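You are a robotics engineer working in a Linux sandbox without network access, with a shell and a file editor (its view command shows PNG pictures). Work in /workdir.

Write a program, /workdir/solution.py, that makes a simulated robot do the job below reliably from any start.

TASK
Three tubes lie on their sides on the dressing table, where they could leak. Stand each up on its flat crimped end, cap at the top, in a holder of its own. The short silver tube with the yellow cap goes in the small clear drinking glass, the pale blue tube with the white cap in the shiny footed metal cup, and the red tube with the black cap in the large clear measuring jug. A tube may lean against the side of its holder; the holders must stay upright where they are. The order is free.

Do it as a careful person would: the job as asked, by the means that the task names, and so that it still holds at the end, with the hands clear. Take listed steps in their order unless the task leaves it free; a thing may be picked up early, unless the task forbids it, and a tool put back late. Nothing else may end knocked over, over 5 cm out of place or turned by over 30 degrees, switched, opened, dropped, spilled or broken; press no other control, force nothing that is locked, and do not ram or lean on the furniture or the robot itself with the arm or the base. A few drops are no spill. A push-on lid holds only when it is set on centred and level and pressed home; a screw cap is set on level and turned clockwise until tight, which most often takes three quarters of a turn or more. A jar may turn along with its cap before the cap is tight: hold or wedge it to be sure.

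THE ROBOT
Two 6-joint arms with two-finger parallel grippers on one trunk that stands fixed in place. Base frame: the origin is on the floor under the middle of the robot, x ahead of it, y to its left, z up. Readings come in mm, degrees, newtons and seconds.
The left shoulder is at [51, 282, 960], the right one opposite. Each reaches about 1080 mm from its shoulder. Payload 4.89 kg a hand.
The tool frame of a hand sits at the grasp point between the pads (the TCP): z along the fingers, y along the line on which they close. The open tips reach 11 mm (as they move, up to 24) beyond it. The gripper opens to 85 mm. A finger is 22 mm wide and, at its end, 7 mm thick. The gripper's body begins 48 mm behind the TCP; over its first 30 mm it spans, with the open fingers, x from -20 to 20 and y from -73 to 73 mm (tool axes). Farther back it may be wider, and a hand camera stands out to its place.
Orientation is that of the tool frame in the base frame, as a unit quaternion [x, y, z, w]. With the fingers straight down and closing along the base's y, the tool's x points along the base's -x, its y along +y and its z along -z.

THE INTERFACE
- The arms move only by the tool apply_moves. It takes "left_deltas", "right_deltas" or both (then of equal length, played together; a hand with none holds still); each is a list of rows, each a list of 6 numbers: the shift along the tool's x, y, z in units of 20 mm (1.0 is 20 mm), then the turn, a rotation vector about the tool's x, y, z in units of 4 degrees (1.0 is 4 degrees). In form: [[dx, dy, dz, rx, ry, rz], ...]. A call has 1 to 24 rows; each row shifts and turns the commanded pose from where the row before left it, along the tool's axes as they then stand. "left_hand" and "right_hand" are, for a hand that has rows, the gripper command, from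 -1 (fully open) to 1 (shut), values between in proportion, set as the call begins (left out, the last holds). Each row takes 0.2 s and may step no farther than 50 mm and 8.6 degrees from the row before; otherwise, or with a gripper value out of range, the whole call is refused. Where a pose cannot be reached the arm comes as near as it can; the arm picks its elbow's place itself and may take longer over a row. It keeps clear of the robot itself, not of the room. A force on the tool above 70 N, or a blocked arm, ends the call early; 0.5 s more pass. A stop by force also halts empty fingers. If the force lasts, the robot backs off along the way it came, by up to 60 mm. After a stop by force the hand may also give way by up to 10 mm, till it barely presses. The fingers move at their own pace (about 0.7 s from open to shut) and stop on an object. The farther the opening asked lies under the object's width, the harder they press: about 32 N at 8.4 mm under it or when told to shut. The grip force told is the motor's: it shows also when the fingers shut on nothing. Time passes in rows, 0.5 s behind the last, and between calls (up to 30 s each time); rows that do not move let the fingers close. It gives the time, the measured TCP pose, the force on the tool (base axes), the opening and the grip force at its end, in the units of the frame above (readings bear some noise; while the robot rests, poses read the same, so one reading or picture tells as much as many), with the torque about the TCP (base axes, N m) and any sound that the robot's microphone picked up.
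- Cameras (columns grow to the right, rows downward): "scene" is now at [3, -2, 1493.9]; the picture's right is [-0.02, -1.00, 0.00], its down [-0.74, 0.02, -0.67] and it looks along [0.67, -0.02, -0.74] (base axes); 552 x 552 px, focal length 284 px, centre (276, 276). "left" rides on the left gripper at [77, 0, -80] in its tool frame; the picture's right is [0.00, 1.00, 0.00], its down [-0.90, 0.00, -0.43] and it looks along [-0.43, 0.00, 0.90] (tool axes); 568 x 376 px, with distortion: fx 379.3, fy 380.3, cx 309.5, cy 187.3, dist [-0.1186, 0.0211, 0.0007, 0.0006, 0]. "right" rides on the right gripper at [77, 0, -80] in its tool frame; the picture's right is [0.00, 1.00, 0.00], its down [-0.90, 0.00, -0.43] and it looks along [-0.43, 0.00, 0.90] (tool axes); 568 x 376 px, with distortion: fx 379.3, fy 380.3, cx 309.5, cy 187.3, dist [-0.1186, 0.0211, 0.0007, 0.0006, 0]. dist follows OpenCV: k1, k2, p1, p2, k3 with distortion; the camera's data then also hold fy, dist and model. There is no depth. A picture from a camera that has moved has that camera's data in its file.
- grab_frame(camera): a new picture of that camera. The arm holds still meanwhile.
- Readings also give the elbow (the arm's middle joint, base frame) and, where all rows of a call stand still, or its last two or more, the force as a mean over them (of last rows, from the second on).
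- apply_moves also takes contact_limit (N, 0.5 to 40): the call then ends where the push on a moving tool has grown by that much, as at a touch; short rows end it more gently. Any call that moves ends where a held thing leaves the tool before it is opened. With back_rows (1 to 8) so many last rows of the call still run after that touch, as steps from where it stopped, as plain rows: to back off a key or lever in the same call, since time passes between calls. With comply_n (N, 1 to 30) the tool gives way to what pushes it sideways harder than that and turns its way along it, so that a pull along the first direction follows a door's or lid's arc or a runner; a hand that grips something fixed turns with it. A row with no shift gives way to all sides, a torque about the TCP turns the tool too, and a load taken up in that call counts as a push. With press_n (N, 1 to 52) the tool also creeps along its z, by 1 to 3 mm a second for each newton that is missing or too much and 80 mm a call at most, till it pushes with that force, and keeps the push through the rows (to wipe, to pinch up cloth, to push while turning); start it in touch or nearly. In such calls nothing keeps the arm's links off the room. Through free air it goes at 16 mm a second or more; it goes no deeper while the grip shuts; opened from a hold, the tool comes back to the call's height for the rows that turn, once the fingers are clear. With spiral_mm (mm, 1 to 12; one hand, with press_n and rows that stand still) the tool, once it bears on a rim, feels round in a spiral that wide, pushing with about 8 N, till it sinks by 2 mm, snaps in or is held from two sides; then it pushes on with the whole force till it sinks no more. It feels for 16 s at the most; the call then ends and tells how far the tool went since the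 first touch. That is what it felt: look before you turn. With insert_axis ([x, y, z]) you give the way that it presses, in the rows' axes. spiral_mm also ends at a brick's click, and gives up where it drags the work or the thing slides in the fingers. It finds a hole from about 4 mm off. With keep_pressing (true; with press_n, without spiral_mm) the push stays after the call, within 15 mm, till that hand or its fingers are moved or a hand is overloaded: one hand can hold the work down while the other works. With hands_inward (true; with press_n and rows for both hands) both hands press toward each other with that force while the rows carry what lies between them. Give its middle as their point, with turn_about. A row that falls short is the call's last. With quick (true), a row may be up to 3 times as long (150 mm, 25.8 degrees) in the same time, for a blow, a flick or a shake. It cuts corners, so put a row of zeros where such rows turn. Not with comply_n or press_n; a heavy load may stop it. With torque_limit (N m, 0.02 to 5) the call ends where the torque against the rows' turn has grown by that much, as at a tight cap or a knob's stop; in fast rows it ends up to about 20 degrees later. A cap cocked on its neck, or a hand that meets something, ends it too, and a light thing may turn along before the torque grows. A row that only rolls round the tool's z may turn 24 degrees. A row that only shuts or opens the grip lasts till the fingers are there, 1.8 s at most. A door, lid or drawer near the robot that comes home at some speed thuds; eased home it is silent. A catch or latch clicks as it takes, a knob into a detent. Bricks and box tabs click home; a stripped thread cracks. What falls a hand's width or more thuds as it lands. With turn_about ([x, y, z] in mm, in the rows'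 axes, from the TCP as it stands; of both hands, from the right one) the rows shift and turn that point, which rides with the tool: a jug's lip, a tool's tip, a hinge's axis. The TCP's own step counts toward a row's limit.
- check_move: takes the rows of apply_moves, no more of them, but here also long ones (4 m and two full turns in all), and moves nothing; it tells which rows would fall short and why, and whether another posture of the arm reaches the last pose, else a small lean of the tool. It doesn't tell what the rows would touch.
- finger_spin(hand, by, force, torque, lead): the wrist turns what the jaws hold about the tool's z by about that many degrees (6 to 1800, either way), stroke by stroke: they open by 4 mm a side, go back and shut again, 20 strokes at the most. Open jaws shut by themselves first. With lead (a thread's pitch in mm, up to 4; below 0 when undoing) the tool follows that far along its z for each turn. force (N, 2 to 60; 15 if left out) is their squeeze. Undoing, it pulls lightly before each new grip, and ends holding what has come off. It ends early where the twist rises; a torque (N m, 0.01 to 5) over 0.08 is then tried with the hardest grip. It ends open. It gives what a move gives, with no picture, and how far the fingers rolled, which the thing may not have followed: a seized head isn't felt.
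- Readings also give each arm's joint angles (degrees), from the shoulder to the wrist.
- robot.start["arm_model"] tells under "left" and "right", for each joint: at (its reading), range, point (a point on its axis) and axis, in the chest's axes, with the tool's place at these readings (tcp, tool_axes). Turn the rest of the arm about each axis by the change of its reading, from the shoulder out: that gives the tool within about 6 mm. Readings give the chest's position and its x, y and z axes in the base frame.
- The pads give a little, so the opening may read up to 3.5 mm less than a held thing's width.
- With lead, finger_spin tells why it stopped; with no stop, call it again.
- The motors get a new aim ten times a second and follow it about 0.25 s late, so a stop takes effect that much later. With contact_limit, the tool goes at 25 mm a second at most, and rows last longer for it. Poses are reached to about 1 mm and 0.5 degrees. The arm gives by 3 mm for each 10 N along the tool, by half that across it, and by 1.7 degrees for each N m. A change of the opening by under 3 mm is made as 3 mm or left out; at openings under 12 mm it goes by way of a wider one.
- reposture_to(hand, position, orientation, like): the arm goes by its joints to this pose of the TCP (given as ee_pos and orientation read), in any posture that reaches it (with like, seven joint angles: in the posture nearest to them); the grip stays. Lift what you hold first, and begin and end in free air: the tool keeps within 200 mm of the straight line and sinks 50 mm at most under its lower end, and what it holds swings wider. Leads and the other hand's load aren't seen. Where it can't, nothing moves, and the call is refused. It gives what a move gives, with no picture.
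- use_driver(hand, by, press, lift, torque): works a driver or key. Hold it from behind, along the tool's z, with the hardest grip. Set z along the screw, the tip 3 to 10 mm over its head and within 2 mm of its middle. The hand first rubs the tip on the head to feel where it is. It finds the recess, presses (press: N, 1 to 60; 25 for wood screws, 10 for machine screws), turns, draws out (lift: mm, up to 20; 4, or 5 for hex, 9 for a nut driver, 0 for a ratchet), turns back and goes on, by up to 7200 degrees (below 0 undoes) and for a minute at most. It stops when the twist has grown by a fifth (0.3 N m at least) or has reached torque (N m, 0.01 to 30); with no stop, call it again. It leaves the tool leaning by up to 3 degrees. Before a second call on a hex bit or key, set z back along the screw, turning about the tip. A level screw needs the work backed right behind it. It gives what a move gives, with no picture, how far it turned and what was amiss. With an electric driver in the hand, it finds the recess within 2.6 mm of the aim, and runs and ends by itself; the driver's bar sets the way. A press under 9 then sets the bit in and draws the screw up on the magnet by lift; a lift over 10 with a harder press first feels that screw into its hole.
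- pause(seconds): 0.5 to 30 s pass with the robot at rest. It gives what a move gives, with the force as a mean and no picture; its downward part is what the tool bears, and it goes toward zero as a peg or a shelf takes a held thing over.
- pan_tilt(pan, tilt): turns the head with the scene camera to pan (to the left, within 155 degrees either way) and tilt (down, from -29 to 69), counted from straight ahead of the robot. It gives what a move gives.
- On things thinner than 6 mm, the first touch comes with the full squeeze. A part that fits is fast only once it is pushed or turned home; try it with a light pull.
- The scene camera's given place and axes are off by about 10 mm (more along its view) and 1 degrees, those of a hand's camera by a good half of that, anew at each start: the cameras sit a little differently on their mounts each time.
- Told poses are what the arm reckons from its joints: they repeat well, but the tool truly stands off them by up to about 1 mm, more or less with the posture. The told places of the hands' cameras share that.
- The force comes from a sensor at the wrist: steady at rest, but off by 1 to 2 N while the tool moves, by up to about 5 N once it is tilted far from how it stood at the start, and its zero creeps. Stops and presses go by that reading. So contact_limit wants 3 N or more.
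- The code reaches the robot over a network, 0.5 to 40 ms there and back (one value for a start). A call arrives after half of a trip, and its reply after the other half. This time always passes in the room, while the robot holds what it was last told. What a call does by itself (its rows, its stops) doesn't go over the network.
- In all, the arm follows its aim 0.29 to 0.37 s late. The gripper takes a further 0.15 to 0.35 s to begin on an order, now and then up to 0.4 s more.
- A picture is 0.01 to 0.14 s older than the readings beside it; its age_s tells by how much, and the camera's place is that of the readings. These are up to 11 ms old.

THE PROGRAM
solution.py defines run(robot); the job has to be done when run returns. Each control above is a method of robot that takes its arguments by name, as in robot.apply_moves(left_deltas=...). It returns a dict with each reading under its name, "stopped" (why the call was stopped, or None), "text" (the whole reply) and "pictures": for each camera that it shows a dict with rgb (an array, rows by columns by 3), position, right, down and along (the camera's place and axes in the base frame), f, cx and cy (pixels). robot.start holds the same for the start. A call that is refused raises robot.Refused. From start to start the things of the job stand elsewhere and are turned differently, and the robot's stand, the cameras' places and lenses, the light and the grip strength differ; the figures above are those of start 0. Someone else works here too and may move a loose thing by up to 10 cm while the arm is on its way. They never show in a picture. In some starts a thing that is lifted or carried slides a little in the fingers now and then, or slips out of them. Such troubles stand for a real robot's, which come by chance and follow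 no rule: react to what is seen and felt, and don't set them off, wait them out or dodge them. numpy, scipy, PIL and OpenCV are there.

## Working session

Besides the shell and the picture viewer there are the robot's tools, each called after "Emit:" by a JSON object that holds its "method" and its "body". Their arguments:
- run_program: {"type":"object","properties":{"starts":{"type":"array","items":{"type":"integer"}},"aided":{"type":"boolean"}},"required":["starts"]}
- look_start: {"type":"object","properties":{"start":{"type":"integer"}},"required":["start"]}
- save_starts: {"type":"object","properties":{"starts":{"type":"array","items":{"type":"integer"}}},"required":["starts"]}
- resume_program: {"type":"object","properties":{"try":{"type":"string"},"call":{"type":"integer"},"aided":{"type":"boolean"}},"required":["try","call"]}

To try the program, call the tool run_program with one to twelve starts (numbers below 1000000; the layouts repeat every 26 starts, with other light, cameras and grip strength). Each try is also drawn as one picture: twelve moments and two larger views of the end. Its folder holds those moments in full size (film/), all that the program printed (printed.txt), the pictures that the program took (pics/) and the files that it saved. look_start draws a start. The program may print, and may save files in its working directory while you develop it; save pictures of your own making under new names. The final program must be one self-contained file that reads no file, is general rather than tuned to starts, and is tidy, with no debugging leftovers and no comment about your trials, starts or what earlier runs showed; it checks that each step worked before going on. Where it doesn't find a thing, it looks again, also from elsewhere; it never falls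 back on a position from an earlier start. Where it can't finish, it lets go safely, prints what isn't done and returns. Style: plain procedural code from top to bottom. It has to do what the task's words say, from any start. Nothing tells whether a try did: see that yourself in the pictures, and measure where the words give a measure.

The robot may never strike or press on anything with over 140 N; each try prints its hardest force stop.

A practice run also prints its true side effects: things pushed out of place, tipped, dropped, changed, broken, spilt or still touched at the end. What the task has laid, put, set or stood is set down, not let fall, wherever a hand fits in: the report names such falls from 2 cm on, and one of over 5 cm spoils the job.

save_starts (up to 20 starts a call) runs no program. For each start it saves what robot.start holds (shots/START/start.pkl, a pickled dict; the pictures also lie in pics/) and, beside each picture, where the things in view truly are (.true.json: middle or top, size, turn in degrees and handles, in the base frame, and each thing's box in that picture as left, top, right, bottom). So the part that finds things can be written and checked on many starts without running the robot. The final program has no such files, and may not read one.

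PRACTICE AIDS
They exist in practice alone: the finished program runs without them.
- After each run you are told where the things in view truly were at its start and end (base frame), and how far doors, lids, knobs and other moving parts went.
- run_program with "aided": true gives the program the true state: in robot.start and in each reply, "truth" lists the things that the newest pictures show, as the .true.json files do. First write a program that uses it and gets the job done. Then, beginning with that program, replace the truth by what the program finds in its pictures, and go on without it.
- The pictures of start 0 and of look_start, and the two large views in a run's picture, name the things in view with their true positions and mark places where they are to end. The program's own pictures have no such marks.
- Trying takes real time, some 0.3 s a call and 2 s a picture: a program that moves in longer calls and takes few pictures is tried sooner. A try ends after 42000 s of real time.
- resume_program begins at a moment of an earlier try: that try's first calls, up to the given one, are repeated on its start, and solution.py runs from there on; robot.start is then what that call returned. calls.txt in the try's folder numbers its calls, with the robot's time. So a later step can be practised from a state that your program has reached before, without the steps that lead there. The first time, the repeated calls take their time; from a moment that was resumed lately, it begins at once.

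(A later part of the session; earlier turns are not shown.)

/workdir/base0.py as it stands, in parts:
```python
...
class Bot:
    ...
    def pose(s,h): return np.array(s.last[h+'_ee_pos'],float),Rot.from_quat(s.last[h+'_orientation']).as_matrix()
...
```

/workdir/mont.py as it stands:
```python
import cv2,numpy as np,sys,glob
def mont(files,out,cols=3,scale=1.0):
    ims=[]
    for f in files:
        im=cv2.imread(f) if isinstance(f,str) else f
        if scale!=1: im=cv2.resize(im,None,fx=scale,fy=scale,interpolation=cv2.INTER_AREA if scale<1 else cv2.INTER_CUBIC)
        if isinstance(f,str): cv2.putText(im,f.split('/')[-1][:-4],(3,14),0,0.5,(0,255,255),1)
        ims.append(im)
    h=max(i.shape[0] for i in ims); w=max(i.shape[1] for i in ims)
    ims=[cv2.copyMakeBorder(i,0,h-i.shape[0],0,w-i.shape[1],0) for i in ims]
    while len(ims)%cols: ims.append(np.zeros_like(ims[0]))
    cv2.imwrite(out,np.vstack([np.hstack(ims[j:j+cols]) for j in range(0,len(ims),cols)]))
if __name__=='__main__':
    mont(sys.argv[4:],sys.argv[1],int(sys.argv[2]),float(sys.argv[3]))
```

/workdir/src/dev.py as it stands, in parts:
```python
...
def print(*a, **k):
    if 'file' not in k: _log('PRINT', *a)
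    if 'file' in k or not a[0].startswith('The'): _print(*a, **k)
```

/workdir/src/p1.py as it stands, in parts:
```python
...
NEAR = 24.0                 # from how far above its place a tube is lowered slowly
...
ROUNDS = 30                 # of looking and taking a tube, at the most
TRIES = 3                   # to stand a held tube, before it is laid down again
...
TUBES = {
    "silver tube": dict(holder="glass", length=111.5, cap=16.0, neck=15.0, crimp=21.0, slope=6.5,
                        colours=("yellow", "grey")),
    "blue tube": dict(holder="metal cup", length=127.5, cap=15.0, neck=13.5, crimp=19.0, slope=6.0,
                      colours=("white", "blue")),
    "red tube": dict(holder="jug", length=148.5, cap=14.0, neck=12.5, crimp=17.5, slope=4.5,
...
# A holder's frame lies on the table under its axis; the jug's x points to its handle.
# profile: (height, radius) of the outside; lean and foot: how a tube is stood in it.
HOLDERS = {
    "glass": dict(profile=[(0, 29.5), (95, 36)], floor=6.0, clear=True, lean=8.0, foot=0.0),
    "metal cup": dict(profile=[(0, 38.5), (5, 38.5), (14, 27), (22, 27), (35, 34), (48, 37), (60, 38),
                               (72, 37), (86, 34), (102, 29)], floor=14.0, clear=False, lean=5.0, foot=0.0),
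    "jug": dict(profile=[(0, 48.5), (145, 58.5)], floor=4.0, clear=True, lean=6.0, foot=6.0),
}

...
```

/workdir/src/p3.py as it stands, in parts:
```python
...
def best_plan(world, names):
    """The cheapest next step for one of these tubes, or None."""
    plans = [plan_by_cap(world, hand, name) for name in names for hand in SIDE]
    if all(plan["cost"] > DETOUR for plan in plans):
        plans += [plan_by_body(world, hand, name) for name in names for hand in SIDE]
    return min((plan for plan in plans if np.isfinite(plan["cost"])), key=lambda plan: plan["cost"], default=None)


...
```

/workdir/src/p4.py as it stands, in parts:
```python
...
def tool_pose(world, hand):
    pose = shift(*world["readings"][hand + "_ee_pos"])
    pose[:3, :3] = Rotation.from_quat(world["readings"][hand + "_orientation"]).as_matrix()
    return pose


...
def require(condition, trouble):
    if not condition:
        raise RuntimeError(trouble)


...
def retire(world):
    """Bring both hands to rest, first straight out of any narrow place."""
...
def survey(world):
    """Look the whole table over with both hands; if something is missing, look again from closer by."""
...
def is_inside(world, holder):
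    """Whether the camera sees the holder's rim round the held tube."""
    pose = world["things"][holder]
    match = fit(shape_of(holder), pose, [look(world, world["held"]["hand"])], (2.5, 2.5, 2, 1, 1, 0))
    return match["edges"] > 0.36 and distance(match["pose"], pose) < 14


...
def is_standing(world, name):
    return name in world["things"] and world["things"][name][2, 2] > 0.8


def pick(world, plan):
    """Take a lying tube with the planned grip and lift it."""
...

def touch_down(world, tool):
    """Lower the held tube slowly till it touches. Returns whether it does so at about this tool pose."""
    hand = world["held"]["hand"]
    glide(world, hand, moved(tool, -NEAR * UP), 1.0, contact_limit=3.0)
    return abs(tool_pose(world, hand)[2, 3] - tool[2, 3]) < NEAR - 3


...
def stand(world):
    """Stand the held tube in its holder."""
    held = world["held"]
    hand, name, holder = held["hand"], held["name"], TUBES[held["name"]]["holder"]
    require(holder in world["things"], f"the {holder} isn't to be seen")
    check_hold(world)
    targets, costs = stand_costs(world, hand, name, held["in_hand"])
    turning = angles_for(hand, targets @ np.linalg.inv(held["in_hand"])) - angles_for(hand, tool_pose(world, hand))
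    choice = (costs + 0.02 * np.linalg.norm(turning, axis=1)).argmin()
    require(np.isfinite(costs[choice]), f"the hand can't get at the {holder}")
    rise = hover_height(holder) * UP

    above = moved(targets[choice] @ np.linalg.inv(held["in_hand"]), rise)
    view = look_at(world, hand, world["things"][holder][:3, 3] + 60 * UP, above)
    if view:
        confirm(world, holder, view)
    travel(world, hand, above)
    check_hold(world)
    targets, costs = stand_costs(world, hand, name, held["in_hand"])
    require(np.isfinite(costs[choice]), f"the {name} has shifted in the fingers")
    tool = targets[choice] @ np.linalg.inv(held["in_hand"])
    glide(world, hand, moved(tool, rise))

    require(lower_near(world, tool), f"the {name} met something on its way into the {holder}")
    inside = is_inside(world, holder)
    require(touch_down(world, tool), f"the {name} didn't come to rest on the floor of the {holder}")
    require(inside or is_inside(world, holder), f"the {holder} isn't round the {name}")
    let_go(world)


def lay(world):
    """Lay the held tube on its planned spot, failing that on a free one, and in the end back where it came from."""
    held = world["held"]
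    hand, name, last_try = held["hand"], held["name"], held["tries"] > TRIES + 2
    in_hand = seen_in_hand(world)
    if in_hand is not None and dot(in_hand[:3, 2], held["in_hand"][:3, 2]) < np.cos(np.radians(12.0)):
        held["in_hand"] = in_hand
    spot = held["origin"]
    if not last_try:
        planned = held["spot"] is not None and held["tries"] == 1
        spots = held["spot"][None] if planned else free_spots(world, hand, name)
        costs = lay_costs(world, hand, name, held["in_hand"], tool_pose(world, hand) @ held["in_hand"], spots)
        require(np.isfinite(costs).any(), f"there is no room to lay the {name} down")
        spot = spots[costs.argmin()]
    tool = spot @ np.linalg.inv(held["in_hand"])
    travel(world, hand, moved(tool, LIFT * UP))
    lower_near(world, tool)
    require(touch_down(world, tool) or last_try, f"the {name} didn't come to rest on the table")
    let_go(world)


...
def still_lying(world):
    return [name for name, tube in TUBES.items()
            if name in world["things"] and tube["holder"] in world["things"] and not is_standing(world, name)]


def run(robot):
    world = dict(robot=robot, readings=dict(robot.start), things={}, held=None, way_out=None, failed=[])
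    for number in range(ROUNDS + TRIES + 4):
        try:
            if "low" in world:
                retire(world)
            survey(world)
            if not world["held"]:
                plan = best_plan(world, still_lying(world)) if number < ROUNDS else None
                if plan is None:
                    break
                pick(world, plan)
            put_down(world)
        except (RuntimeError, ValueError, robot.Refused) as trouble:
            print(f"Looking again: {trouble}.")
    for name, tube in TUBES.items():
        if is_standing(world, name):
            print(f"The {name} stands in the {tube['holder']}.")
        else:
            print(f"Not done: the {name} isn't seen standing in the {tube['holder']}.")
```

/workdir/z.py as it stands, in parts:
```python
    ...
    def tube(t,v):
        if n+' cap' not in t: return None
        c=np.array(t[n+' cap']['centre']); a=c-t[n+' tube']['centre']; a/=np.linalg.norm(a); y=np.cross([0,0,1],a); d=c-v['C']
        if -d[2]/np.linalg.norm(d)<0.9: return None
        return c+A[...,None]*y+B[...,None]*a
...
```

Emit:
{"method": "run_program", "body": {"starts": [154,143,138,139,149,135]}}

```text
start 154: the program ran to its end; ended at 465 s after 260 calls; force stops 0; side effects: none; picture: runs/018_start154/film.png
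truly, at the start (base frame, mm): foot cream tube middle [775.0, -40.0, 830.0], turned 152.0 degrees; rinse cup top [633.0, -265.0, 826.0], turned 96.0 degrees; hand cream tube middle [663.0, 244.0, 829.0], turned -10.0 degrees; tumbler top [822.0, 246.0, 834.0], turned -151.0 degrees; hair gloss tube middle [697.0, -123.0, 829.0], turned -131.0 degrees; jug top [706.0, -467.0, 824.0], turned -175.0 degrees; measuring jug middle [691.0, -468.0, 892.0], turned -175.0 degrees; rinsing glass middle [633.0, -265.0, 868.0], turned 96.0 degrees; hand cream cap middle [675.0, 306.0, 836.0], turned -10.0 degrees; toothbrush tumbler middle [822.0, 246.0, 871.0], turned -151.0 degrees; hair gloss cap middle [752.0, -172.0, 835.0], turned -131.0 degrees; foot cream cap middle [748.0, -88.0, 837.0], turned 152.0 degrees; makeup brush middle [930.0, -420.0, 836.0], turned 90.0 degrees; sponge middle [940.0, -260.0, 836.0]; foundation cap middle [1000.0, -355.0, 897.0], turned -70.0 degrees; foundation bottle middle [1000.0, -355.0, 855.0], turned -70.0 degrees
truly, at the end (base frame, mm): foot cream tube middle [633.0, -280.0, 883.0], turned -174.0 degrees; rinse cup top [633.0, -265.0, 826.0], turned 95.0 degrees; hand cream tube middle [833.0, 242.0, 898.0], turned -117.0 degrees; tumbler top [822.0, 246.0, 834.0], turned -151.0 degrees; hair gloss tube middle [731.0, -468.0, 897.0], turned -97.0 degrees; jug top [706.0, -467.0, 824.0], turned -175.0 degrees; foot cream cap middle [635.0, -286.0, 938.0], turned -174.0 degrees; light switch middle [361.0, -812.0, 1174.0], turned to 6.0 degrees (shut -6.0, open 6.0); hair gloss cap middle [754.0, -469.0, 967.0], turned -97.0 degrees; measuring jug middle [691.0, -468.0, 892.0], turned -175.0 degrees; rinsing glass middle [633.0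, -265.0, 868.0], turned 95.0 degrees
truly, parts that move: towel warmer door turns from 0 (shut) to 80 (open) degrees: -0 at the start, -0 to -0 on the way, -0 at the end; towel warmer switch turns from -10 (shut) to 10 (open) degrees: -10 at the start, -10 to -10 on the way, -10 at the end; cleaner start button slides from 0 (shut) to 3 (open) mm: -0 at the start, -0 to -0 on the way, -0 at the end; top left table drawer slides from 0 (shut) to 380 (open) mm: 0 at the start, 0 to 0 on the way, 0 at the end; middle left table drawer slides from 0 (shut) to 380 (open) mm: -0 at the start, -0 to -0 on the way, -0 at the end; top right table drawer slides from 0 (shut) to 380 (open) mm: 0 at the start, 0 to 0 on the way, 0 at the end; light switch turns from -6 (shut) to 6 (open) degrees: 6 at the start, 6 to 6 on the way, 6 at the end
Looking again: the blue tube is no longer where it was.
Looking again: the metal cup is no longer where it was.
Looking again: the red tube met something on its way into the jug.
Looking again: the silver tube met something on its way into the glass.

start 143: the program ran to its end; ended at 749 s after 400 calls; force stops 0; side effects: none; picture: runs/018_start143/film.png
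truly, at the start (base frame, mm): foot cream tube middle [709.0, -46.0, 830.0], turned 116.0 degrees; rinse cup top [914.0, -109.0, 826.0], turned -146.0 degrees; hand cream tube middle [764.0, 64.0, 829.0], turned 120.0 degrees; tumbler top [806.0, 526.0, 834.0], turned -157.0 degrees; hair gloss tube middle [832.0, -314.0, 829.0], turned -95.0 degrees; foot cream cap middle [660.0, -70.0, 837.0], turned 116.0 degrees; hand cream cap middle [710.0, 33.0, 836.0], turned 120.0 degrees; measuring jug middle [740.0, -497.0, 892.0], turned 67.0 degrees; rinsing glass middle [914.0, -109.0, 868.0], turned -146.0 degrees; hair gloss cap middle [905.0, -320.0, 834.0], turned -95.0 degrees
truly, at the end (base frame, mm): foot cream tube middle [908.0, -112.0, 881.0], turned -60.0 degrees; rinse cup top [914.0, -109.0, 826.0], turned -147.0 degrees; hand cream tube middle [817.0, 530.0, 898.0], turned -61.0 degrees; tumbler top [806.0, 526.0, 834.0], turned -157.0 degrees; hair gloss tube middle [757.0, -499.0, 898.0], turned -59.0 degrees; jug top [734.0, -510.0, 824.0], turned 67.0 degrees; hair gloss cap middle [773.0, -491.0, 970.0], turned -59.0 degrees
truly, parts that move: towel warmer door turns from 0 (shut) to 80 (open) degrees: -0 at the start, -0 to -0 on the way, -0 at the end; cleaner start button slides from 0 (shut) to 3 (open) mm: -0 at the start, -0 to -0 on the way, -0 at the end; ultrasonic cleaner lid turns from 0 (shut) to 100 (open) degrees: -0 at the start, -0 to -0 on the way, -0 at the end; top left table drawer slides from 0 (shut) to 380 (open) mm: 0 at the start, 0 to 0 on the way, 0 at the end; towel warmer switch turns from -10 (shut) to 10 (open) degrees: -10 at the start, -10 to -10 on the way, -10 at the end; top right table drawer slides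 from 0 (shut) to 380 (open) mm: 0 at the start, 0 to 0 on the way, 0 at the end; hair dryer switch slides from 0 (shut) to 12 (open) mm: -0 at the start, -0 to -0 on the way, -0 at the end
Looking again: the silver tube is no longer where it was.
Looking again: the glass is no longer where it was.
Looking again: the blue tube is no longer where it was.
Looking again: the blue tube met something on its way into the metal cup.
Looking again: the red tube slipped out of the fingers.
Looking again: the red tube slipped out of the fingers.
Looking again: the jug isn't round the red tube.

start 138: the program ran to its end; ended at 723 s after 376 calls; force stops 0; side effects: none; picture: runs/018_start138/film.png
truly, at the start (base frame, mm): foot cream tube middle [736.0, -13.0, 830.0], turned 117.0 degrees; rinse cup top [640.0, -220.0, 826.0], turned 131.0 degrees; hand cream tube middle [882.0, 149.0, 829.0], turned 164.0 degrees; tumbler top [791.0, 320.0, 834.0], turned 25.0 degrees; hair gloss tube middle [767.0, -271.0, 829.0], turned -178.0 degrees; jug top [686.0, -519.0, 824.0], turned 43.0 degrees; rinsing glass middle [640.0, -220.0, 868.0], turned 131.0 degrees; measuring jug middle [697.0, -509.0, 892.0], turned 43.0 degrees; hair gloss cap middle [769.0, -345.0, 834.0], turned -178.0 degrees; foot cream cap middle [687.0, -37.0, 837.0], turned 117.0 degrees; toothbrush tumbler middle [791.0, 320.0, 871.0], turned 25.0 degrees; hand cream cap middle [864.0, 89.0, 836.0], turned 164.0 degrees; makeup brush middle [930.0, -420.0, 836.0], turned 90.0 degrees; sponge middle [940.0, -260.0, 836.0]; top right table drawer middle [810.0, -450.0, 692.0], slid to 0.0 (shut 0.0, open 380.0); foundation bottle middle [1000.0, -355.0, 855.0], turned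 -70.0 degrees
truly, at the end (base frame, mm): foot cream tube middle [647.0, -228.0, 882.0], turned -158.0 degrees; rinse cup top [640.0, -220.0, 826.0], turned 131.0 degrees; hand cream tube middle [798.0, 330.0, 898.0], turned -40.0 degrees; tumbler top [791.0, 320.0, 834.0], turned 25.0 degrees; hair gloss tube middle [711.0, -514.0, 898.0], turned -80.0 degrees; jug top [686.0, -519.0, 824.0], turned 43.0 degrees; foot cream cap middle [650.0, -239.0, 936.0], turned -158.0 degrees; hair gloss cap middle [728.0, -511.0, 970.0], turned -80.0 degrees; light switch middle [361.0, -812.0, 1174.0], turned to 6.0 degrees (shut -6.0, open 6.0); measuring jug middle [696.0, -509.0, 892.0], turned 43.0 degrees; rinsing glass middle [640.0, -220.0, 868.0], turned 131.0 degrees
truly, parts that move: top right table drawer slides from 0 (shut) to 380 (open) mm: 0 at the start, 0 to 0 on the way, 0 at the end; towel warmer door turns from 0 (shut) to 80 (open) degrees: -0 at the start, -0 to -0 on the way, -0 at the end; towel warmer switch turns from -10 (shut) to 10 (open) degrees: -10 at the start, -10 to -10 on the way, -10 at the end; cleaner start button slides from 0 (shut) to 3 (open) mm: -0 at the start, -0 to -0 on the way, -0 at the end; ultrasonic cleaner lid turns from 0 (shut) to 100 (open) degrees: -0 at the start, -0 to -0 on the way, -0 at the end; top left table drawer slides from 0 (shut) to 380 (open) mm: 0 at the start, 0 to 0 on the way, 0 at the end; light switch turns from -6 (shut) to 6 (open) degrees: 6 at the start, 6 to 6 on the way, 6 at the end
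Looking again: the blue tube is no longer where it was.
Looking again: the metal cup is no longer where it was.
Looking again: the silver tube is no longer where it was.
Looking again: the glass isn't round the silver tube.
Looking again: the red tube slipped out of the fingers.
Looking again: the jug isn't round the red tube.

start 139: the program ran to its end; ended at 712 s after 360 calls; force stops 0; side effects: none; picture: runs/018_start139/film.png
truly, at the start (base frame, mm): foot cream tube middle [841.0, 105.0, 830.0], turned -161.0 degrees; rinse cup top [706.0, 85.0, 826.0], turned -166.0 degrees; hand cream tube middle [717.0, 314.0, 829.0], turned -8.0 degrees; tumbler top [715.0, 506.0, 834.0], turned 47.0 degrees; hair gloss tube middle [771.0, -100.0, 829.0], turned -85.0 degrees; jug top [752.0, -361.0, 824.0], turned -44.0 degrees; rinsing glass middle [706.0, 85.0, 868.0], turned -166.0 degrees; measuring jug middle [763.0, -371.0, 892.0], turned -44.0 degrees; hair gloss cap middle [844.0, -93.0, 834.0], turned -85.0 degrees; hand cream cap middle [727.0, 376.0, 836.0], turned -8.0 degrees; foot cream cap middle [859.0, 53.0, 837.0], turned -161.0 degrees; toothbrush tumbler middle [715.0, 506.0, 871.0], turned 47.0 degrees
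truly, at the end (base frame, mm): foot cream tube middle [708.0, 95.0, 883.0], turned -20.0 degrees; rinse cup top [706.0, 85.0, 826.0], turned -166.0 degrees; hand cream tube middle [737.0, 505.0, 899.0], turned -84.0 degrees; tumbler top [724.0, 505.0, 834.0], turned 52.0 degrees; hair gloss tube middle [774.0, -364.0, 898.0], turned -100.0 degrees; jug top [752.0, -361.0, 824.0], turned -44.0 degrees; night light middle [582.0, 779.0, 1218.0], turned -90.0 degrees; hand cream cap middle [745.0, 506.0, 961.0], turned -84.0 degrees; hair gloss cap middle [794.0, -368.0, 969.0], turned -100.0 degrees
truly, parts that move: towel warmer door turns from 0 (shut) to 80 (open) degrees: -0 at the start, -0 to -0 on the way, -0 at the end; top left table drawer slides from 0 (shut) to 380 (open) mm: 0 at the start, 0 to 0 on the way, 0 at the end; towel warmer switch turns from -10 (shut) to 10 (open) degrees: -10 at the start, -10 to -10 on the way, -10 at the end; cleaner start button slides from 0 (shut) to 3 (open) mm: -0 at the start, -0 to -0 on the way, -0 at the end; ultrasonic cleaner lid turns from 0 (shut) to 100 (open) degrees: -0 at the start, -0 to -0 on the way, -0 at the end; middle left table drawer slides from 0 (shut) to 380 (open) mm: -0 at the start, -0 to -0 on the way, -0 at the end; top right table drawer slides from 0 (shut) to 380 (open) mm: 0 at the start, 0 to 0 on the way, 0 at the end
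Looking again: the blue tube is no longer where it was.
Looking again: the glass is no longer where it was.
Looking again: the metal cup isn't round the blue tube.

start 149: the program ran to its end; ended at 603 s after 321 calls; force stops 0; side effects: none; picture: runs/018_start149/film.png
truly, at the start (base frame, mm): foot cream tube middle [830.0, 157.0, 830.0], turned -1.0 degrees; rinse cup top [789.0, -46.0, 826.0], turned -143.0 degrees; hand cream tube middle [836.0, 264.0, 829.0], turned 97.0 degrees; tumbler top [685.0, 304.0, 834.0], turned 167.0 degrees; hair gloss tube middle [685.0, -152.0, 829.0], turned 20.0 degrees; jug top [751.0, -514.0, 824.0], turned -93.0 degrees; measuring jug middle [750.0, -529.0, 892.0], turned -93.0 degrees; toothbrush tumbler middle [685.0, 304.0, 871.0], turned 167.0 degrees; hair gloss cap middle [659.0, -83.0, 835.0], turned 20.0 degrees; rinsing glass middle [789.0, -46.0, 868.0], turned -143.0 degrees; hand cream cap middle [774.0, 256.0, 836.0], turned 97.0 degrees; foot cream cap middle [831.0, 211.0, 837.0], turned -1.0 degrees; makeup brush middle [980.0, -370.0, 836.0], turned 90.0 degrees; sponge middle [990.0, -210.0, 836.0]; foundation cap middle [1050.0, -305.0, 897.0], turned -70.0 degrees
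truly, at the end (base frame, mm): foot cream tube middle [794.0, -56.0, 882.0], turned -158.0 degrees; rinse cup top [789.0, -46.0, 826.0], turned -143.0 degrees; hand cream tube middle [695.0, 295.0, 899.0], turned -139.0 degrees; tumbler top [685.0, 304.0, 834.0], turned 167.0 degrees; hair gloss tube middle [765.0, -535.0, 898.0], turned -150.0 degrees; jug top [751.0, -514.0, 824.0], turned -93.0 degrees; hand cream cap middle [700.0, 290.0, 961.0], turned -139.0 degrees; hair gloss cap middle [775.0, -550.0, 970.0], turned -150.0 degrees
truly, parts that move: towel warmer door turns from 0 (shut) to 80 (open) degrees: -0 at the start, -0 to -0 on the way, -0 at the end; top right table drawer slides from 0 (shut) to 380 (open) mm: 0 at the start, 0 to 0 on the way, 0 at the end; towel warmer switch turns from -10 (shut) to 10 (open) degrees: -10 at the start, -10 to -10 on the way, -10 at the end; top left table drawer slides from 0 (shut) to 380 (open) mm: 0 at the start, 0 to 0 on the way, 0 at the end; cleaner start button slides from 0 (shut) to 3 (open) mm: -0 at the start, -0 to -0 on the way, -0 at the end
Looking again: the red tube is no longer where it was.
Looking again: the jug is no longer where it was.
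Looking again: the silver tube is no longer where it was.
Looking again: the blue tube met something on its way into the metal cup.
Looking again: the silver tube met something on its way into the glass.

start 135: the program ran to its end; ended at 710 s after 370 calls; force stops 0; side effects: none; picture: runs/018_start135/film.png
truly, at the start (base frame, mm): foot cream tube middle [868.0, 176.0, 830.0], turned -19.0 degrees; rinse cup top [809.0, 17.0, 826.0], turned 26.0 degrees; hand cream tube middle [756.0, 224.0, 829.0], turned 130.0 degrees; tumbler top [743.0, 496.0, 834.0], turned -146.0 degrees; hair gloss tube middle [797.0, -308.0, 829.0], turned -165.0 degrees; jug top [756.0, -471.0, 824.0], turned -96.0 degrees; hand cream cap middle [708.0, 184.0, 836.0], turned 130.0 degrees; rinsing glass middle [809.0, 17.0, 868.0], turned 26.0 degrees; toothbrush tumbler middle [743.0, 496.0, 871.0], turned -146.0 degrees; foot cream cap middle [886.0, 227.0, 837.0], turned -19.0 degrees; measuring jug middle [754.0, -486.0, 892.0], turned -96.0 degrees
truly, at the end (base frame, mm): foot cream tube middle [814.0, 9.0, 882.0], turned -156.0 degrees; rinse cup top [809.0, 17.0, 826.0], turned 26.0 degrees; hand cream tube middle [756.0, 499.0, 899.0], turned -93.0 degrees; tumbler top [743.0, 496.0, 834.0], turned -146.0 degrees; hair gloss tube middle [771.0, -491.0, 898.0], turned -140.0 degrees; jug top [756.0, -471.0, 824.0], turned -96.0 degrees; hand cream cap middle [763.0, 498.0, 961.0], turned -93.0 degrees; hair gloss cap middle [783.0, -505.0, 970.0], turned -140.0 degrees
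truly, parts that move: towel warmer door turns from 0 (shut) to 80 (open) degrees: -0 at the start, -0 to -0 on the way, -0 at the end; top left table drawer slides from 0 (shut) to 380 (open) mm: 0 at the start, 0 to 0 on the way, 0 at the end; towel warmer switch turns from -10 (shut) to 10 (open) degrees: -10 at the start, -10 to -10 on the way, -10 at the end; cleaner start button slides from 0 (shut) to 3 (open) mm: -0 at the start, -0 to -0 on the way, -0 at the end; ultrasonic cleaner lid turns from 0 (shut) to 100 (open) degrees: -0 at the start, -0 to -0 on the way, -0 at the end; top right table drawer slides from 0 (shut) to 380 (open) mm: 0 at the start, 0 to 0 on the way, 0 at the end
Looking again: the blue tube is no longer where it was.
Looking again: the metal cup is no longer where it was.
Looking again: the silver tube slipped out of the fingers.
Looking again: the silver tube met something on its way into the glass.
Looking again: the red tube slipped out of the fingers.
Looking again: the jug isn't round the red tube.
```

```bash
cd /workdir && grep -E "FAKE|PLAN|PRINT|DROP|STOP|lower|confirm o.. (met|gla|jug)" runs/018_start139/log.txt | cut -c1-170; grep -h -A4 "FAKE late" runs/018_start{154,143,138,149,135}/log.txt | grep -E "FAKE|confirm|STOP|PRINT" | cut -c1-150
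```

```text
  21.7 FAKE silver tube [6.2, -36.2, 0.0]
  21.7 FAKE blue tube [5.5, 11.7, 0.0]
  21.7 FAKE red tube [14.2, 54.3, 0.0]
  21.7 PLAN ('blue tube', 'left', [3.0, -8.0, -18.0, 0.0], 31, None)
  37.4 PRINT Looking again: the blue tube is no longer where it was.
  66.3 PLAN ('silver tube', 'right', [3.0, 0.0, -36.0, 10.0], 33, None)
  99.8 FAKE glass [-18.1, 11.6, 0.0]
 103.5 confirm o05 glass e0.76 c0.88 d[21.0, -12.0, 0.0, 0.0, 0.0, 0.0]
 103.5 PRINT Looking again: the glass is no longer where it was.
 143.1 confirm o07 glass e0.68 c0.89 d[0.0, -1.0, 0.0, 0.0, 0.0, 0.0]
 155.5 confirm o09 glass e0.79 c0.67 d[-2.0, -3.0, 1.0, 2.0, -1.0, 0.0]
 161.1 lower 2.5
 194.5 FAKE blue tube [-1.3, -8.3, -0.0]
 194.5 FAKE red tube [15.2, 1.5, 0.0]
 194.5 PLAN ('blue tube', 'left', [3.0, 0.0, -18.0, 0.0], 17, None)
 228.2 confirm o13 metal cup e0.92 c0.78 d[-1.0, -0.0, 0.0, 0.0, 0.0, 0.0]
 228.2 FAKE late metal cup [17.8, 33.1, 0.0]
 241.0 confirm o15 metal cup e0.30 c0.50 d[4.0, -8.0, -7.0, 3.0, 3.0, 0.0]
 250.6 lower -13.7
 250.6 confirm o16 metal cup e0.43 c0.80 d[-0.0, -1.0, 5.0, -2.0, 0.0, 0.0]
 284.2 PLAN ('red tube', 'right', [3.0, 0.0, 6.0, 0.0], 71, '[788.0, -128.0, 834.7] h120 t86')
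 335.6 lower -1.2
 369.2 PLAN ('red tube', 'right', [3.0, 0.0, -36.0, 0.0], 12, None)
 410.4 confirm o23 jug e0.69 c0.89 d[0.0, 1.0, 0.0, 0.0, 0.0, 0.0]
 427.5 confirm o25 jug e0.51 c0.67 d[-3.0, -2.0, 0.0, -0.0, -3.0, 0.0]
 433.1 lower 0.7
 465.2 PLAN ('blue tube', 'left', [35.0, 180.0, -30.0, -10.0], 151, '[868.0, 192.0, 835.7] h-120 t84')
 519.8 lower 0.9
 553.0 PLAN ('blue tube', 'left', [3.0, 0.0, -30.0, 0.0], 7, None)
 593.2 confirm o32 metal cup e0.90 c0.82 d[1.0, -0.0, 0.0, 0.0, 0.0, 0.0]
 593.2 FAKE late metal cup [-39.7, -16.8, 0.0]
 607.6 confirm o34 metal cup e0.23 c0.67 d[1.0, 9.0, -5.0, -1.0, 1.0, 0.0]
 617.2 lower -15.4
 617.2 confirm o35 metal cup e0.25 c0.67 d[-3.0, 4.0, 1.0, 1.0, 3.0, 0.0]
 617.2 PRINT Looking again: the metal cup isn't round the blue tube.
 658.9 confirm o37 metal cup e0.89 c0.69 d[1.0, -3.0, 0.0, 0.0, 0.0, 0.0]
 672.1 confirm o39 metal cup e0.75 c0.50 d[0.0, 5.0, -1.0, 1.0, 0.0, 0.0]
 679.1 lower -0.2
 711.7 PLAN None
 711.7 PRINT The silver tube stands in the glass.
 711.7 PRINT The blue tube stands in the metal cup.
 711.7 PRINT The red tube stands in the jug.
 221.2 FAKE late jug [-41.2, 33.3, 0.0]
 229.6 PRINT Looking again: the red tube met something on its way into the jug.
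 360.3 FAKE late glass [38.9, -1.1, 0.0]
 367.7 PRINT Looking again: the silver tube met something on its way into the glass.
 287.8 FAKE late metal cup [13.3, -16.9, 0.0]
 295.5 PRINT Looking again: the blue tube met something on its way into the metal cup.
 626.0 FAKE late jug [-31.6, 2.6, 0.0]
 644.3 confirm o32 jug e0.23 c0.67 d[-1.0, -1.0, 0.0, 1.0, 0.0, 0.0]
 651.0 confirm o33 jug e0.32 c0.74 d[-0.0, -3.0, -3.0, -0.0, -0.0, 0.0]
 298.0 FAKE late glass [-62.7, 43.6, 0.0]
 310.6 confirm o16 glass e0.26 c0.00 d[-8.0, -4.0, 1.0, 1.0, -1.0, 0.0]
 318.8 confirm o17 glass e0.18 c0.67 d[3.0, -4.0, 1.0, 1.0, 3.0, 0.0]
 597.8 FAKE late jug [55.4, -59.5, 0.0]
 615.3 confirm o32 jug e0.14 c0.50 d[-1.0, 2.0, -2.0, 1.0, 1.0, 0.0]
 622.8 confirm o33 jug e0.09 c0.67 d[2.0, 1.0, 1.0, 1.0, 2.0, 0.0]
 366.9 FAKE late metal cup [-24.6, -19.6, 0.0]
 374.8 PRINT Looking again: the blue tube met something on its way into the metal cup.
 501.6 FAKE late glass [8.5, -22.2, 0.0]
 509.4 PRINT Looking again: the silver tube met something on its way into the glass.
 295.3 FAKE late glass [-30.9, -15.9, 0.0]
 303.1 PRINT Looking again: the silver tube met something on its way into the glass.
 590.0 FAKE late jug [-21.7, -13.4, 0.0]
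 606.8 confirm o31 jug e0.13 c0.67 d[-1.0, 3.0, 3.0, -1.0, -1.0, 0.0]
 612.9 confirm o32 jug e0.10 c0.75 d[0.0, 1.0, 5.0, 1.0, -0.0, 0.0]
```

```bash
cd /workdir && python3 - <<'EOF'
import re,glob,collections
R=collections.defaultdict(list)
for f in sorted(glob.glob('runs/01[3478]_start*/log.txt')):
    L=open(f).read().splitlines(); fake=False
    for i,l in enumerate(L):
        if 'FAKE late' in l: fake=True
        if 'stock' in l: fake=False
        if ' lower ' in l and not fake:
            ctx=[x for x in L[i-2:i+2] if re.search(r'confirm o\d+ (glass|metal cup|jug)',x) and abs(float(x.split()[0])-float(l.split()[0]))<10.5]
            if ctx:
                n=re.search(r'(glass|metal cup|jug)',ctx[0])[1]
                R[n].append((float(l.split()[-1]),[float(re.search(r' e(-?[0-9.]+)',x)[1]) for x in ctx],f[5:8]))
for n,v in R.items():
    print(n,len(v),'dz',min(x[0] for x in v),max(x[0] for x in v),sorted(x[0] for x in v)[:4],sorted(x[0] for x in v)[-4:])
    print('   new',sorted(x[1] for x in v if x[2]>='017'))
    print('   old',sorted(x[1][0] for x in v if x[2]<'017')[:10])
EOF
```

```text
jug 43 dz -2.5 5.1 [-2.5, -2.3, -2.1, -2.1] [4.1, 4.3, 4.4, 5.1]
   new [[0.44], [0.45], [0.47], [0.48], [0.48], [0.51], [0.52], [0.52], [0.52], [0.53], [0.53], [0.56], [0.57], [0.59], [0.6], [0.62], [0.64], [0.71]]
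   old [0.28, 0.3, 0.33, 0.43, 0.44, 0.44, 0.46, 0.5, 0.5, 0.51]
metal cup 39 dz -1.9 4.6 [-1.9, -1.4, -0.8, -0.7] [3.5, 4.2, 4.5, 4.6]
   new [[0.72], [0.75], [0.75], [0.78], [0.78], [0.79], [0.79], [0.79], [0.79], [0.8], [0.8], [0.8], [0.8], [0.8], [0.81], [0.81], [0.82], [0.84]]
   old [0.59, 0.64, 0.66, 0.66, 0.68, 0.73, 0.74, 0.76, 0.76, 0.77]
glass 40 dz -2.1 5.5 [-2.1, -1.6, -1.4, -1.2] [3.3, 3.4, 4.0, 5.5]
   new [[0.6], [0.68], [0.74], [0.77], [0.78], [0.78], [0.79], [0.82], [0.82], [0.83], [0.85], [0.87], [0.89], [0.91], [0.92], [0.92], [0.92], [0.96]]
   old [0.63, 0.67, 0.74, 0.76, 0.77, 0.77, 0.78, 0.78, 0.78, 0.78]
```

```bash
cd /workdir && fs=""; for s in 126 110 129; do for n in $(grep -B1 -E "confirm o[0-9]+ (glass|metal cup|jug)" runs/017_start$s/log.txt | grep -A0 hold | awk 'NR%2==0{print $3}'); do fs="$fs runs/017_start$s/$n.jpg"; done; done; echo $fs; python3 mont.py v/m.png 3 0.75 $fs
```

```text
Traceback (most recent call last):
  File "/workdir/mont.py", line 14, in <module>
    mont(sys.argv[4:],sys.argv[1],int(sys.argv[2]),float(sys.argv[3]))
    ~~~~^^^^^^^^^^^^^^^^^^^^^^^^^^^^^^^^^^^^^^^^^^^^^^^^^^^^^^^^^^^^^^
  File "/workdir/mont.py", line 9, in mont
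    h=max(i.shape[0] for i in ims); w=max(i.shape[1] for i in ims)
ValueError: max() iterable argument is empty
```

View /workdir/v/m.png

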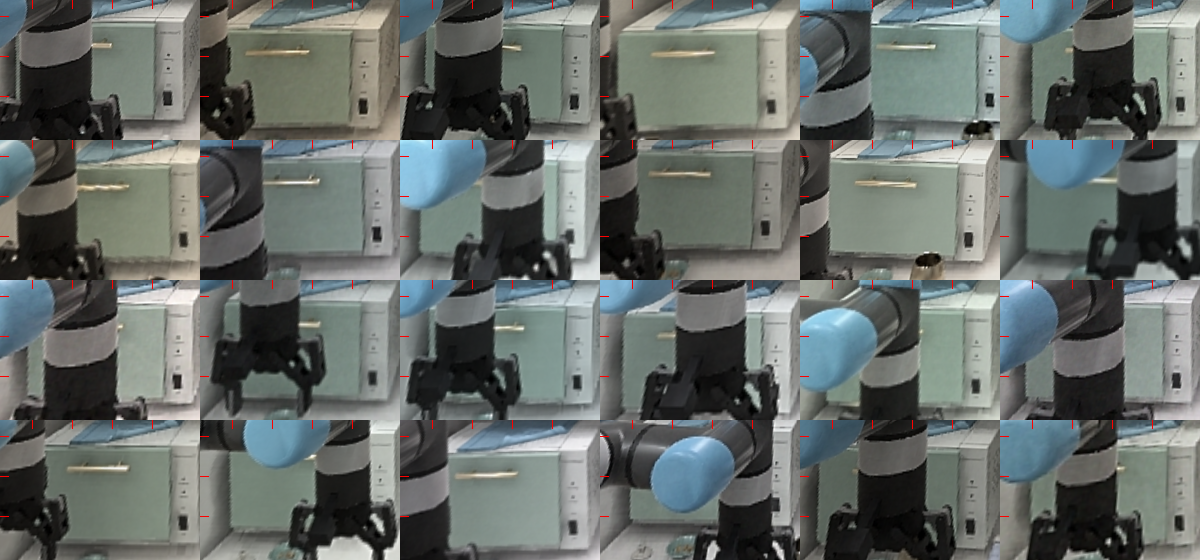

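```bash
cd /workdir && fs=$(python3 - <<'EOF'
import re
for s in (126,110,129):
    L=open(f'runs/017_start{s}/log.txt').read().splitlines()
    for i,l in enumerate(L):
        if ' hold ' in l and re.search(r'confirm o\d+ (glass|metal cup|jug)',L[i-1]): print(f'runs/017_start{s}/{l.split()[2]}.jpg')
EOF
); echo $fs; python3 mont.py v/m.png 3 0.75 $fs
```

```text
runs/017_start126/o05.jpg runs/017_start126/o14.jpg runs/017_start126/o25.jpg runs/017_start110/o08.jpg runs/017_start110/o17.jpg runs/017_start110/o28.jpg runs/017_start129/o05.jpg runs/017_start129/o14.jpg runs/017_start129/o23.jpg
```

View /workdir/v/m.png

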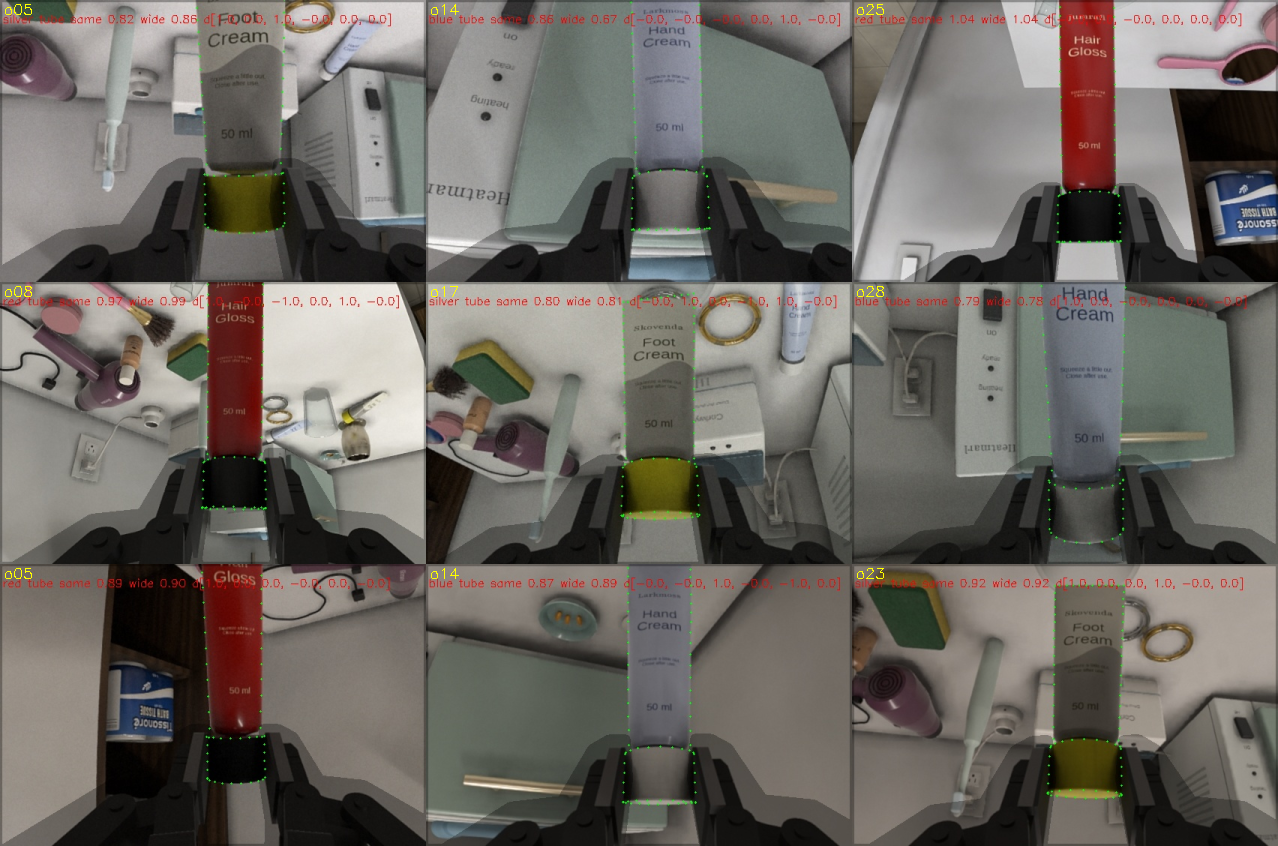

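```bash
cd /workdir && cp -r src src_v017 && python3 - <<'EOF'
import re
def sub(f,a,b):
    s=open(f).read(); assert s.count(a)==1,(f,a,s.count(a)); open(f,'w').write(s.replace(a,b))
P1,P2,P3,P4=('src/p%d.py'%k for k in (1,2,3,4))
sub(P1,'''# profile: (height, radius) of the outside; lean and foot: how a tube is stood in it.
HOLDERS = {
    "glass": dict(profile=[(0, 29.5), (95, 36)], floor=6.0, clear=True, lean=8.0, foot=0.0),
    "metal cup": dict(profile=[(0, 38.5), (5, 38.5), (14, 27), (22, 27), (35, 34), (48, 37), (60, 38),
                               (72, 37), (86, 34), (102, 29)], floor=14.0, clear=False, lean=5.0, foot=0.0),
    "jug": dict(profile=[(0, 48.5), (145, 58.5)], floor=4.0, clear=True, lean=6.0, foot=6.0),
}''','''# profile: (height, radius) of the outside; lean and foot: how a tube is stood in it;
# edges: how well its outline has to fit in a picture taken past the tube.
HOLDERS = {
    "glass": dict(profile=[(0, 29.5), (95, 36)],
                  floor=6.0, clear=True, lean=8.0, foot=0.0, edges=0.45),
    "metal cup": dict(profile=[(0, 38.5), (5, 38.5), (14, 27), (22, 27), (35, 34), (48, 37), (60, 38), (72, 37),
                               (86, 34), (102, 29)],
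                      floor=14.0, clear=False, lean=5.0, foot=0.0, edges=0.52),
    "jug": dict(profile=[(0, 48.5), (145, 58.5)],
                floor=4.0, clear=True, lean=6.0, foot=6.0, edges=0.36),
}''')
sub(P4,'return match["edges"] > 0.36 and distance','return match["edges"] > HOLDERS[holder]["edges"] and distance')
sub(P4,'''def touch_down(world, tool):
    """Lower the held tube slowly till it touches. Returns whether it does so at about this tool pose."""''','''def touch_down(world, tool):
    """Lower the held tube slowly till it touches. Returns how far above or below this tool pose it stops."""''')
sub(P4,'return abs(tool_pose(world, hand)[2, 3] - tool[2, 3]) < NEAR - 3','return abs(tool_pose(world, hand)[2, 3] - tool[2, 3])')
sub(P4,'require(touch_down(world, tool), f"the {name} didn\'t come to rest on the floor','require(touch_down(world, tool) < 10, f"the {name} didn\'t come to rest on the floor')
sub(P4,'require(touch_down(world, tool) or last_try,','require(touch_down(world, tool) < NEAR - 3 or last_try,')
sub(P4,'''    for number in range(ROUNDS + TRIES + 4):
        try:
            if "low" in world:
                retire(world)
            survey(world)
            if not world["held"]:
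                plan = best_plan(world, still_lying(world)) if number < ROUNDS else None
                if plan is None:
                    break
                pick(world, plan)
''','''    idle = 0
    for number in range(ROUNDS + TRIES + 4):
        try:
            if "low" in world:
                retire(world)
            survey(world)
            if not world["held"]:
                if all(is_standing(world, name) for name in TUBES) or number >= ROUNDS or idle >= TRIES:
                    break
                plan = best_plan(world, still_lying(world))
                idle = 0 if plan else idle + 1
                require(plan, "none of the tubes that are left can be found and reached")
                pick(world, plan)
''')
EOF
awk 'length>120{print FILENAME":"FNR": "$0}' src/p[1-4].py; python3 -m pyflakes --version 2>&1 | head -1; for c in $(grep -oE "\b[A-Z][A-Z_]{2,}\b" src/p1.py | sort -u); do n=$(cat src/p[1-4].py | grep -cE "\b$c\b"); [ $n -lt 2 ] && echo unused $c; done; for f in $(grep -ohE "^def \w+" src/p[1-4].py | cut -c5-); do n=$(cat src/p[1-4].py | grep -cE "\b$f\b"); [ $n -lt 2 ] && echo unused $f; done
```

```text
src/p2.py:86:         keys, looks = sift.detectAndCompute(cv2.cvtColor(view["rgb"], cv2.COLOR_RGB2GRAY), view["seen"].astype(np.uint8))
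src/p2.py:113:         errors = least_squares(lambda e: np.r_[misses(e)[0][good], e / usual], errors, loss="cauchy", f_scale=tolerance).x
src/p2.py:172:     return dict(parts=[body[body[:, 0] >= -length], cap], clear=False, patches=list(zip(tube["colours"], (in_cap, in_body))))
src/p2.py:347:     yaw, foot, top = combinations((-10, 0, 10), np.linspace(-0.6, 0.6, 5) * radius, np.linspace(0.2, 1.0, 5) * (radius - 13))
src/p3.py:41:     finger = np.array([(11, gap + 4, tip, 0), (5, gap + 6, tip - 7, 7), (4, gap + 6, tip - 19, 9), (4, gap + 9, tip - 32, 11),
src/p3.py:50:     on_arm = np.array([(1 - share, share, 0, 0) for share in np.linspace(0, 1, 7)] + [(0, 0.5, 0.5, 0), (0, 0, 1, 0), (0, 0, 0, 1)])
src/p3.py:71:             blocks += [block(place, place, radii.max(), heights[-1] - 25), block(place, place, 1.5, heights[-1], ring=radii[-1] - 1.5)]
src/p3.py:147:     ways = sorted(itertools.product(*stops), key=lambda way: way[0][2] + way[1][2] + np.linalg.norm(way[0][1] - way[1][1]))
src/p3.py:156:     line = [moved(tools, up * UP) for up in np.linspace(0.0, rise, 5)] + [tools @ shift(z=-back) for back in (25.0, 60.0, READY)]
src/p3.py:187:     return 2 * (tube["cap"] if below < 22 else np.interp(below + 10, (14, tube["length"]), (tube["neck"], tube["crimp"])))
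src/p3.py:212:     targets = standing(name, world["things"][holder], np.arange(0.0, 360.0, 10.0), HOLDERS[holder]["lean"], HOLDERS[holder]["foot"])
src/p3.py:213:     return targets, effort(world, hand, name, targets @ np.linalg.inv(in_hand), 2 * TUBES[name]["cap"] + RELEASE, hover_height(holder))
src/p3.py:238:     carrying = 0.02 * np.linalg.norm(step_between(pose, spots), axis=-1) + 0.1 * np.maximum(world["front"] + 130 - spots[:, 0, 3], 0)
src/p3.py:252:     turns = combinations(np.add.outer((0, 180), (-16, -8, 0, 8, 16)).ravel(), (-48, -39, -30, -18, -6, 6, 18, 30, 39), (0, -10, 10, -18, 18))
src/p3.py:262:     total = costs[:, None] + lay_costs(world, hand, name, in_hand_after(name, pose, *grips.T)[:, None], pose, spots) + ahead
src/p3.py:277:     heading, tilt, aside = combinations(np.arange(0, 360, 15), (-15, 0, 15, 30), (-105, 105) if held_by(world, hand) else (0,))
src/p4.py:33:         reply = world["robot"].apply_moves(**{key: part[first:first + 24].tolist() for key, part in rows.items()}, **options)
src/p4.py:46:     return max(np.linalg.norm(steps[..., :3], axis=-1).max() / stride, np.linalg.norm(steps[..., 3:], axis=-1).max() / 7.0)
src/p4.py:86:     """Close the fingers in small steps till they press with this force on a thing of this width. Returns whether they do."""
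src/p4.py:152:     world["white"] = {hand: table_colour([view for view in views if view["hand"] == hand], world["front"], world["middle"])
src/p4.py:248:         require(distance(tool_pose(world, hand), tool) < back + 4, f"the fingers met something on their way to the {name}")
python3.13: No module named pyflakes
unused TCP
unused run
```

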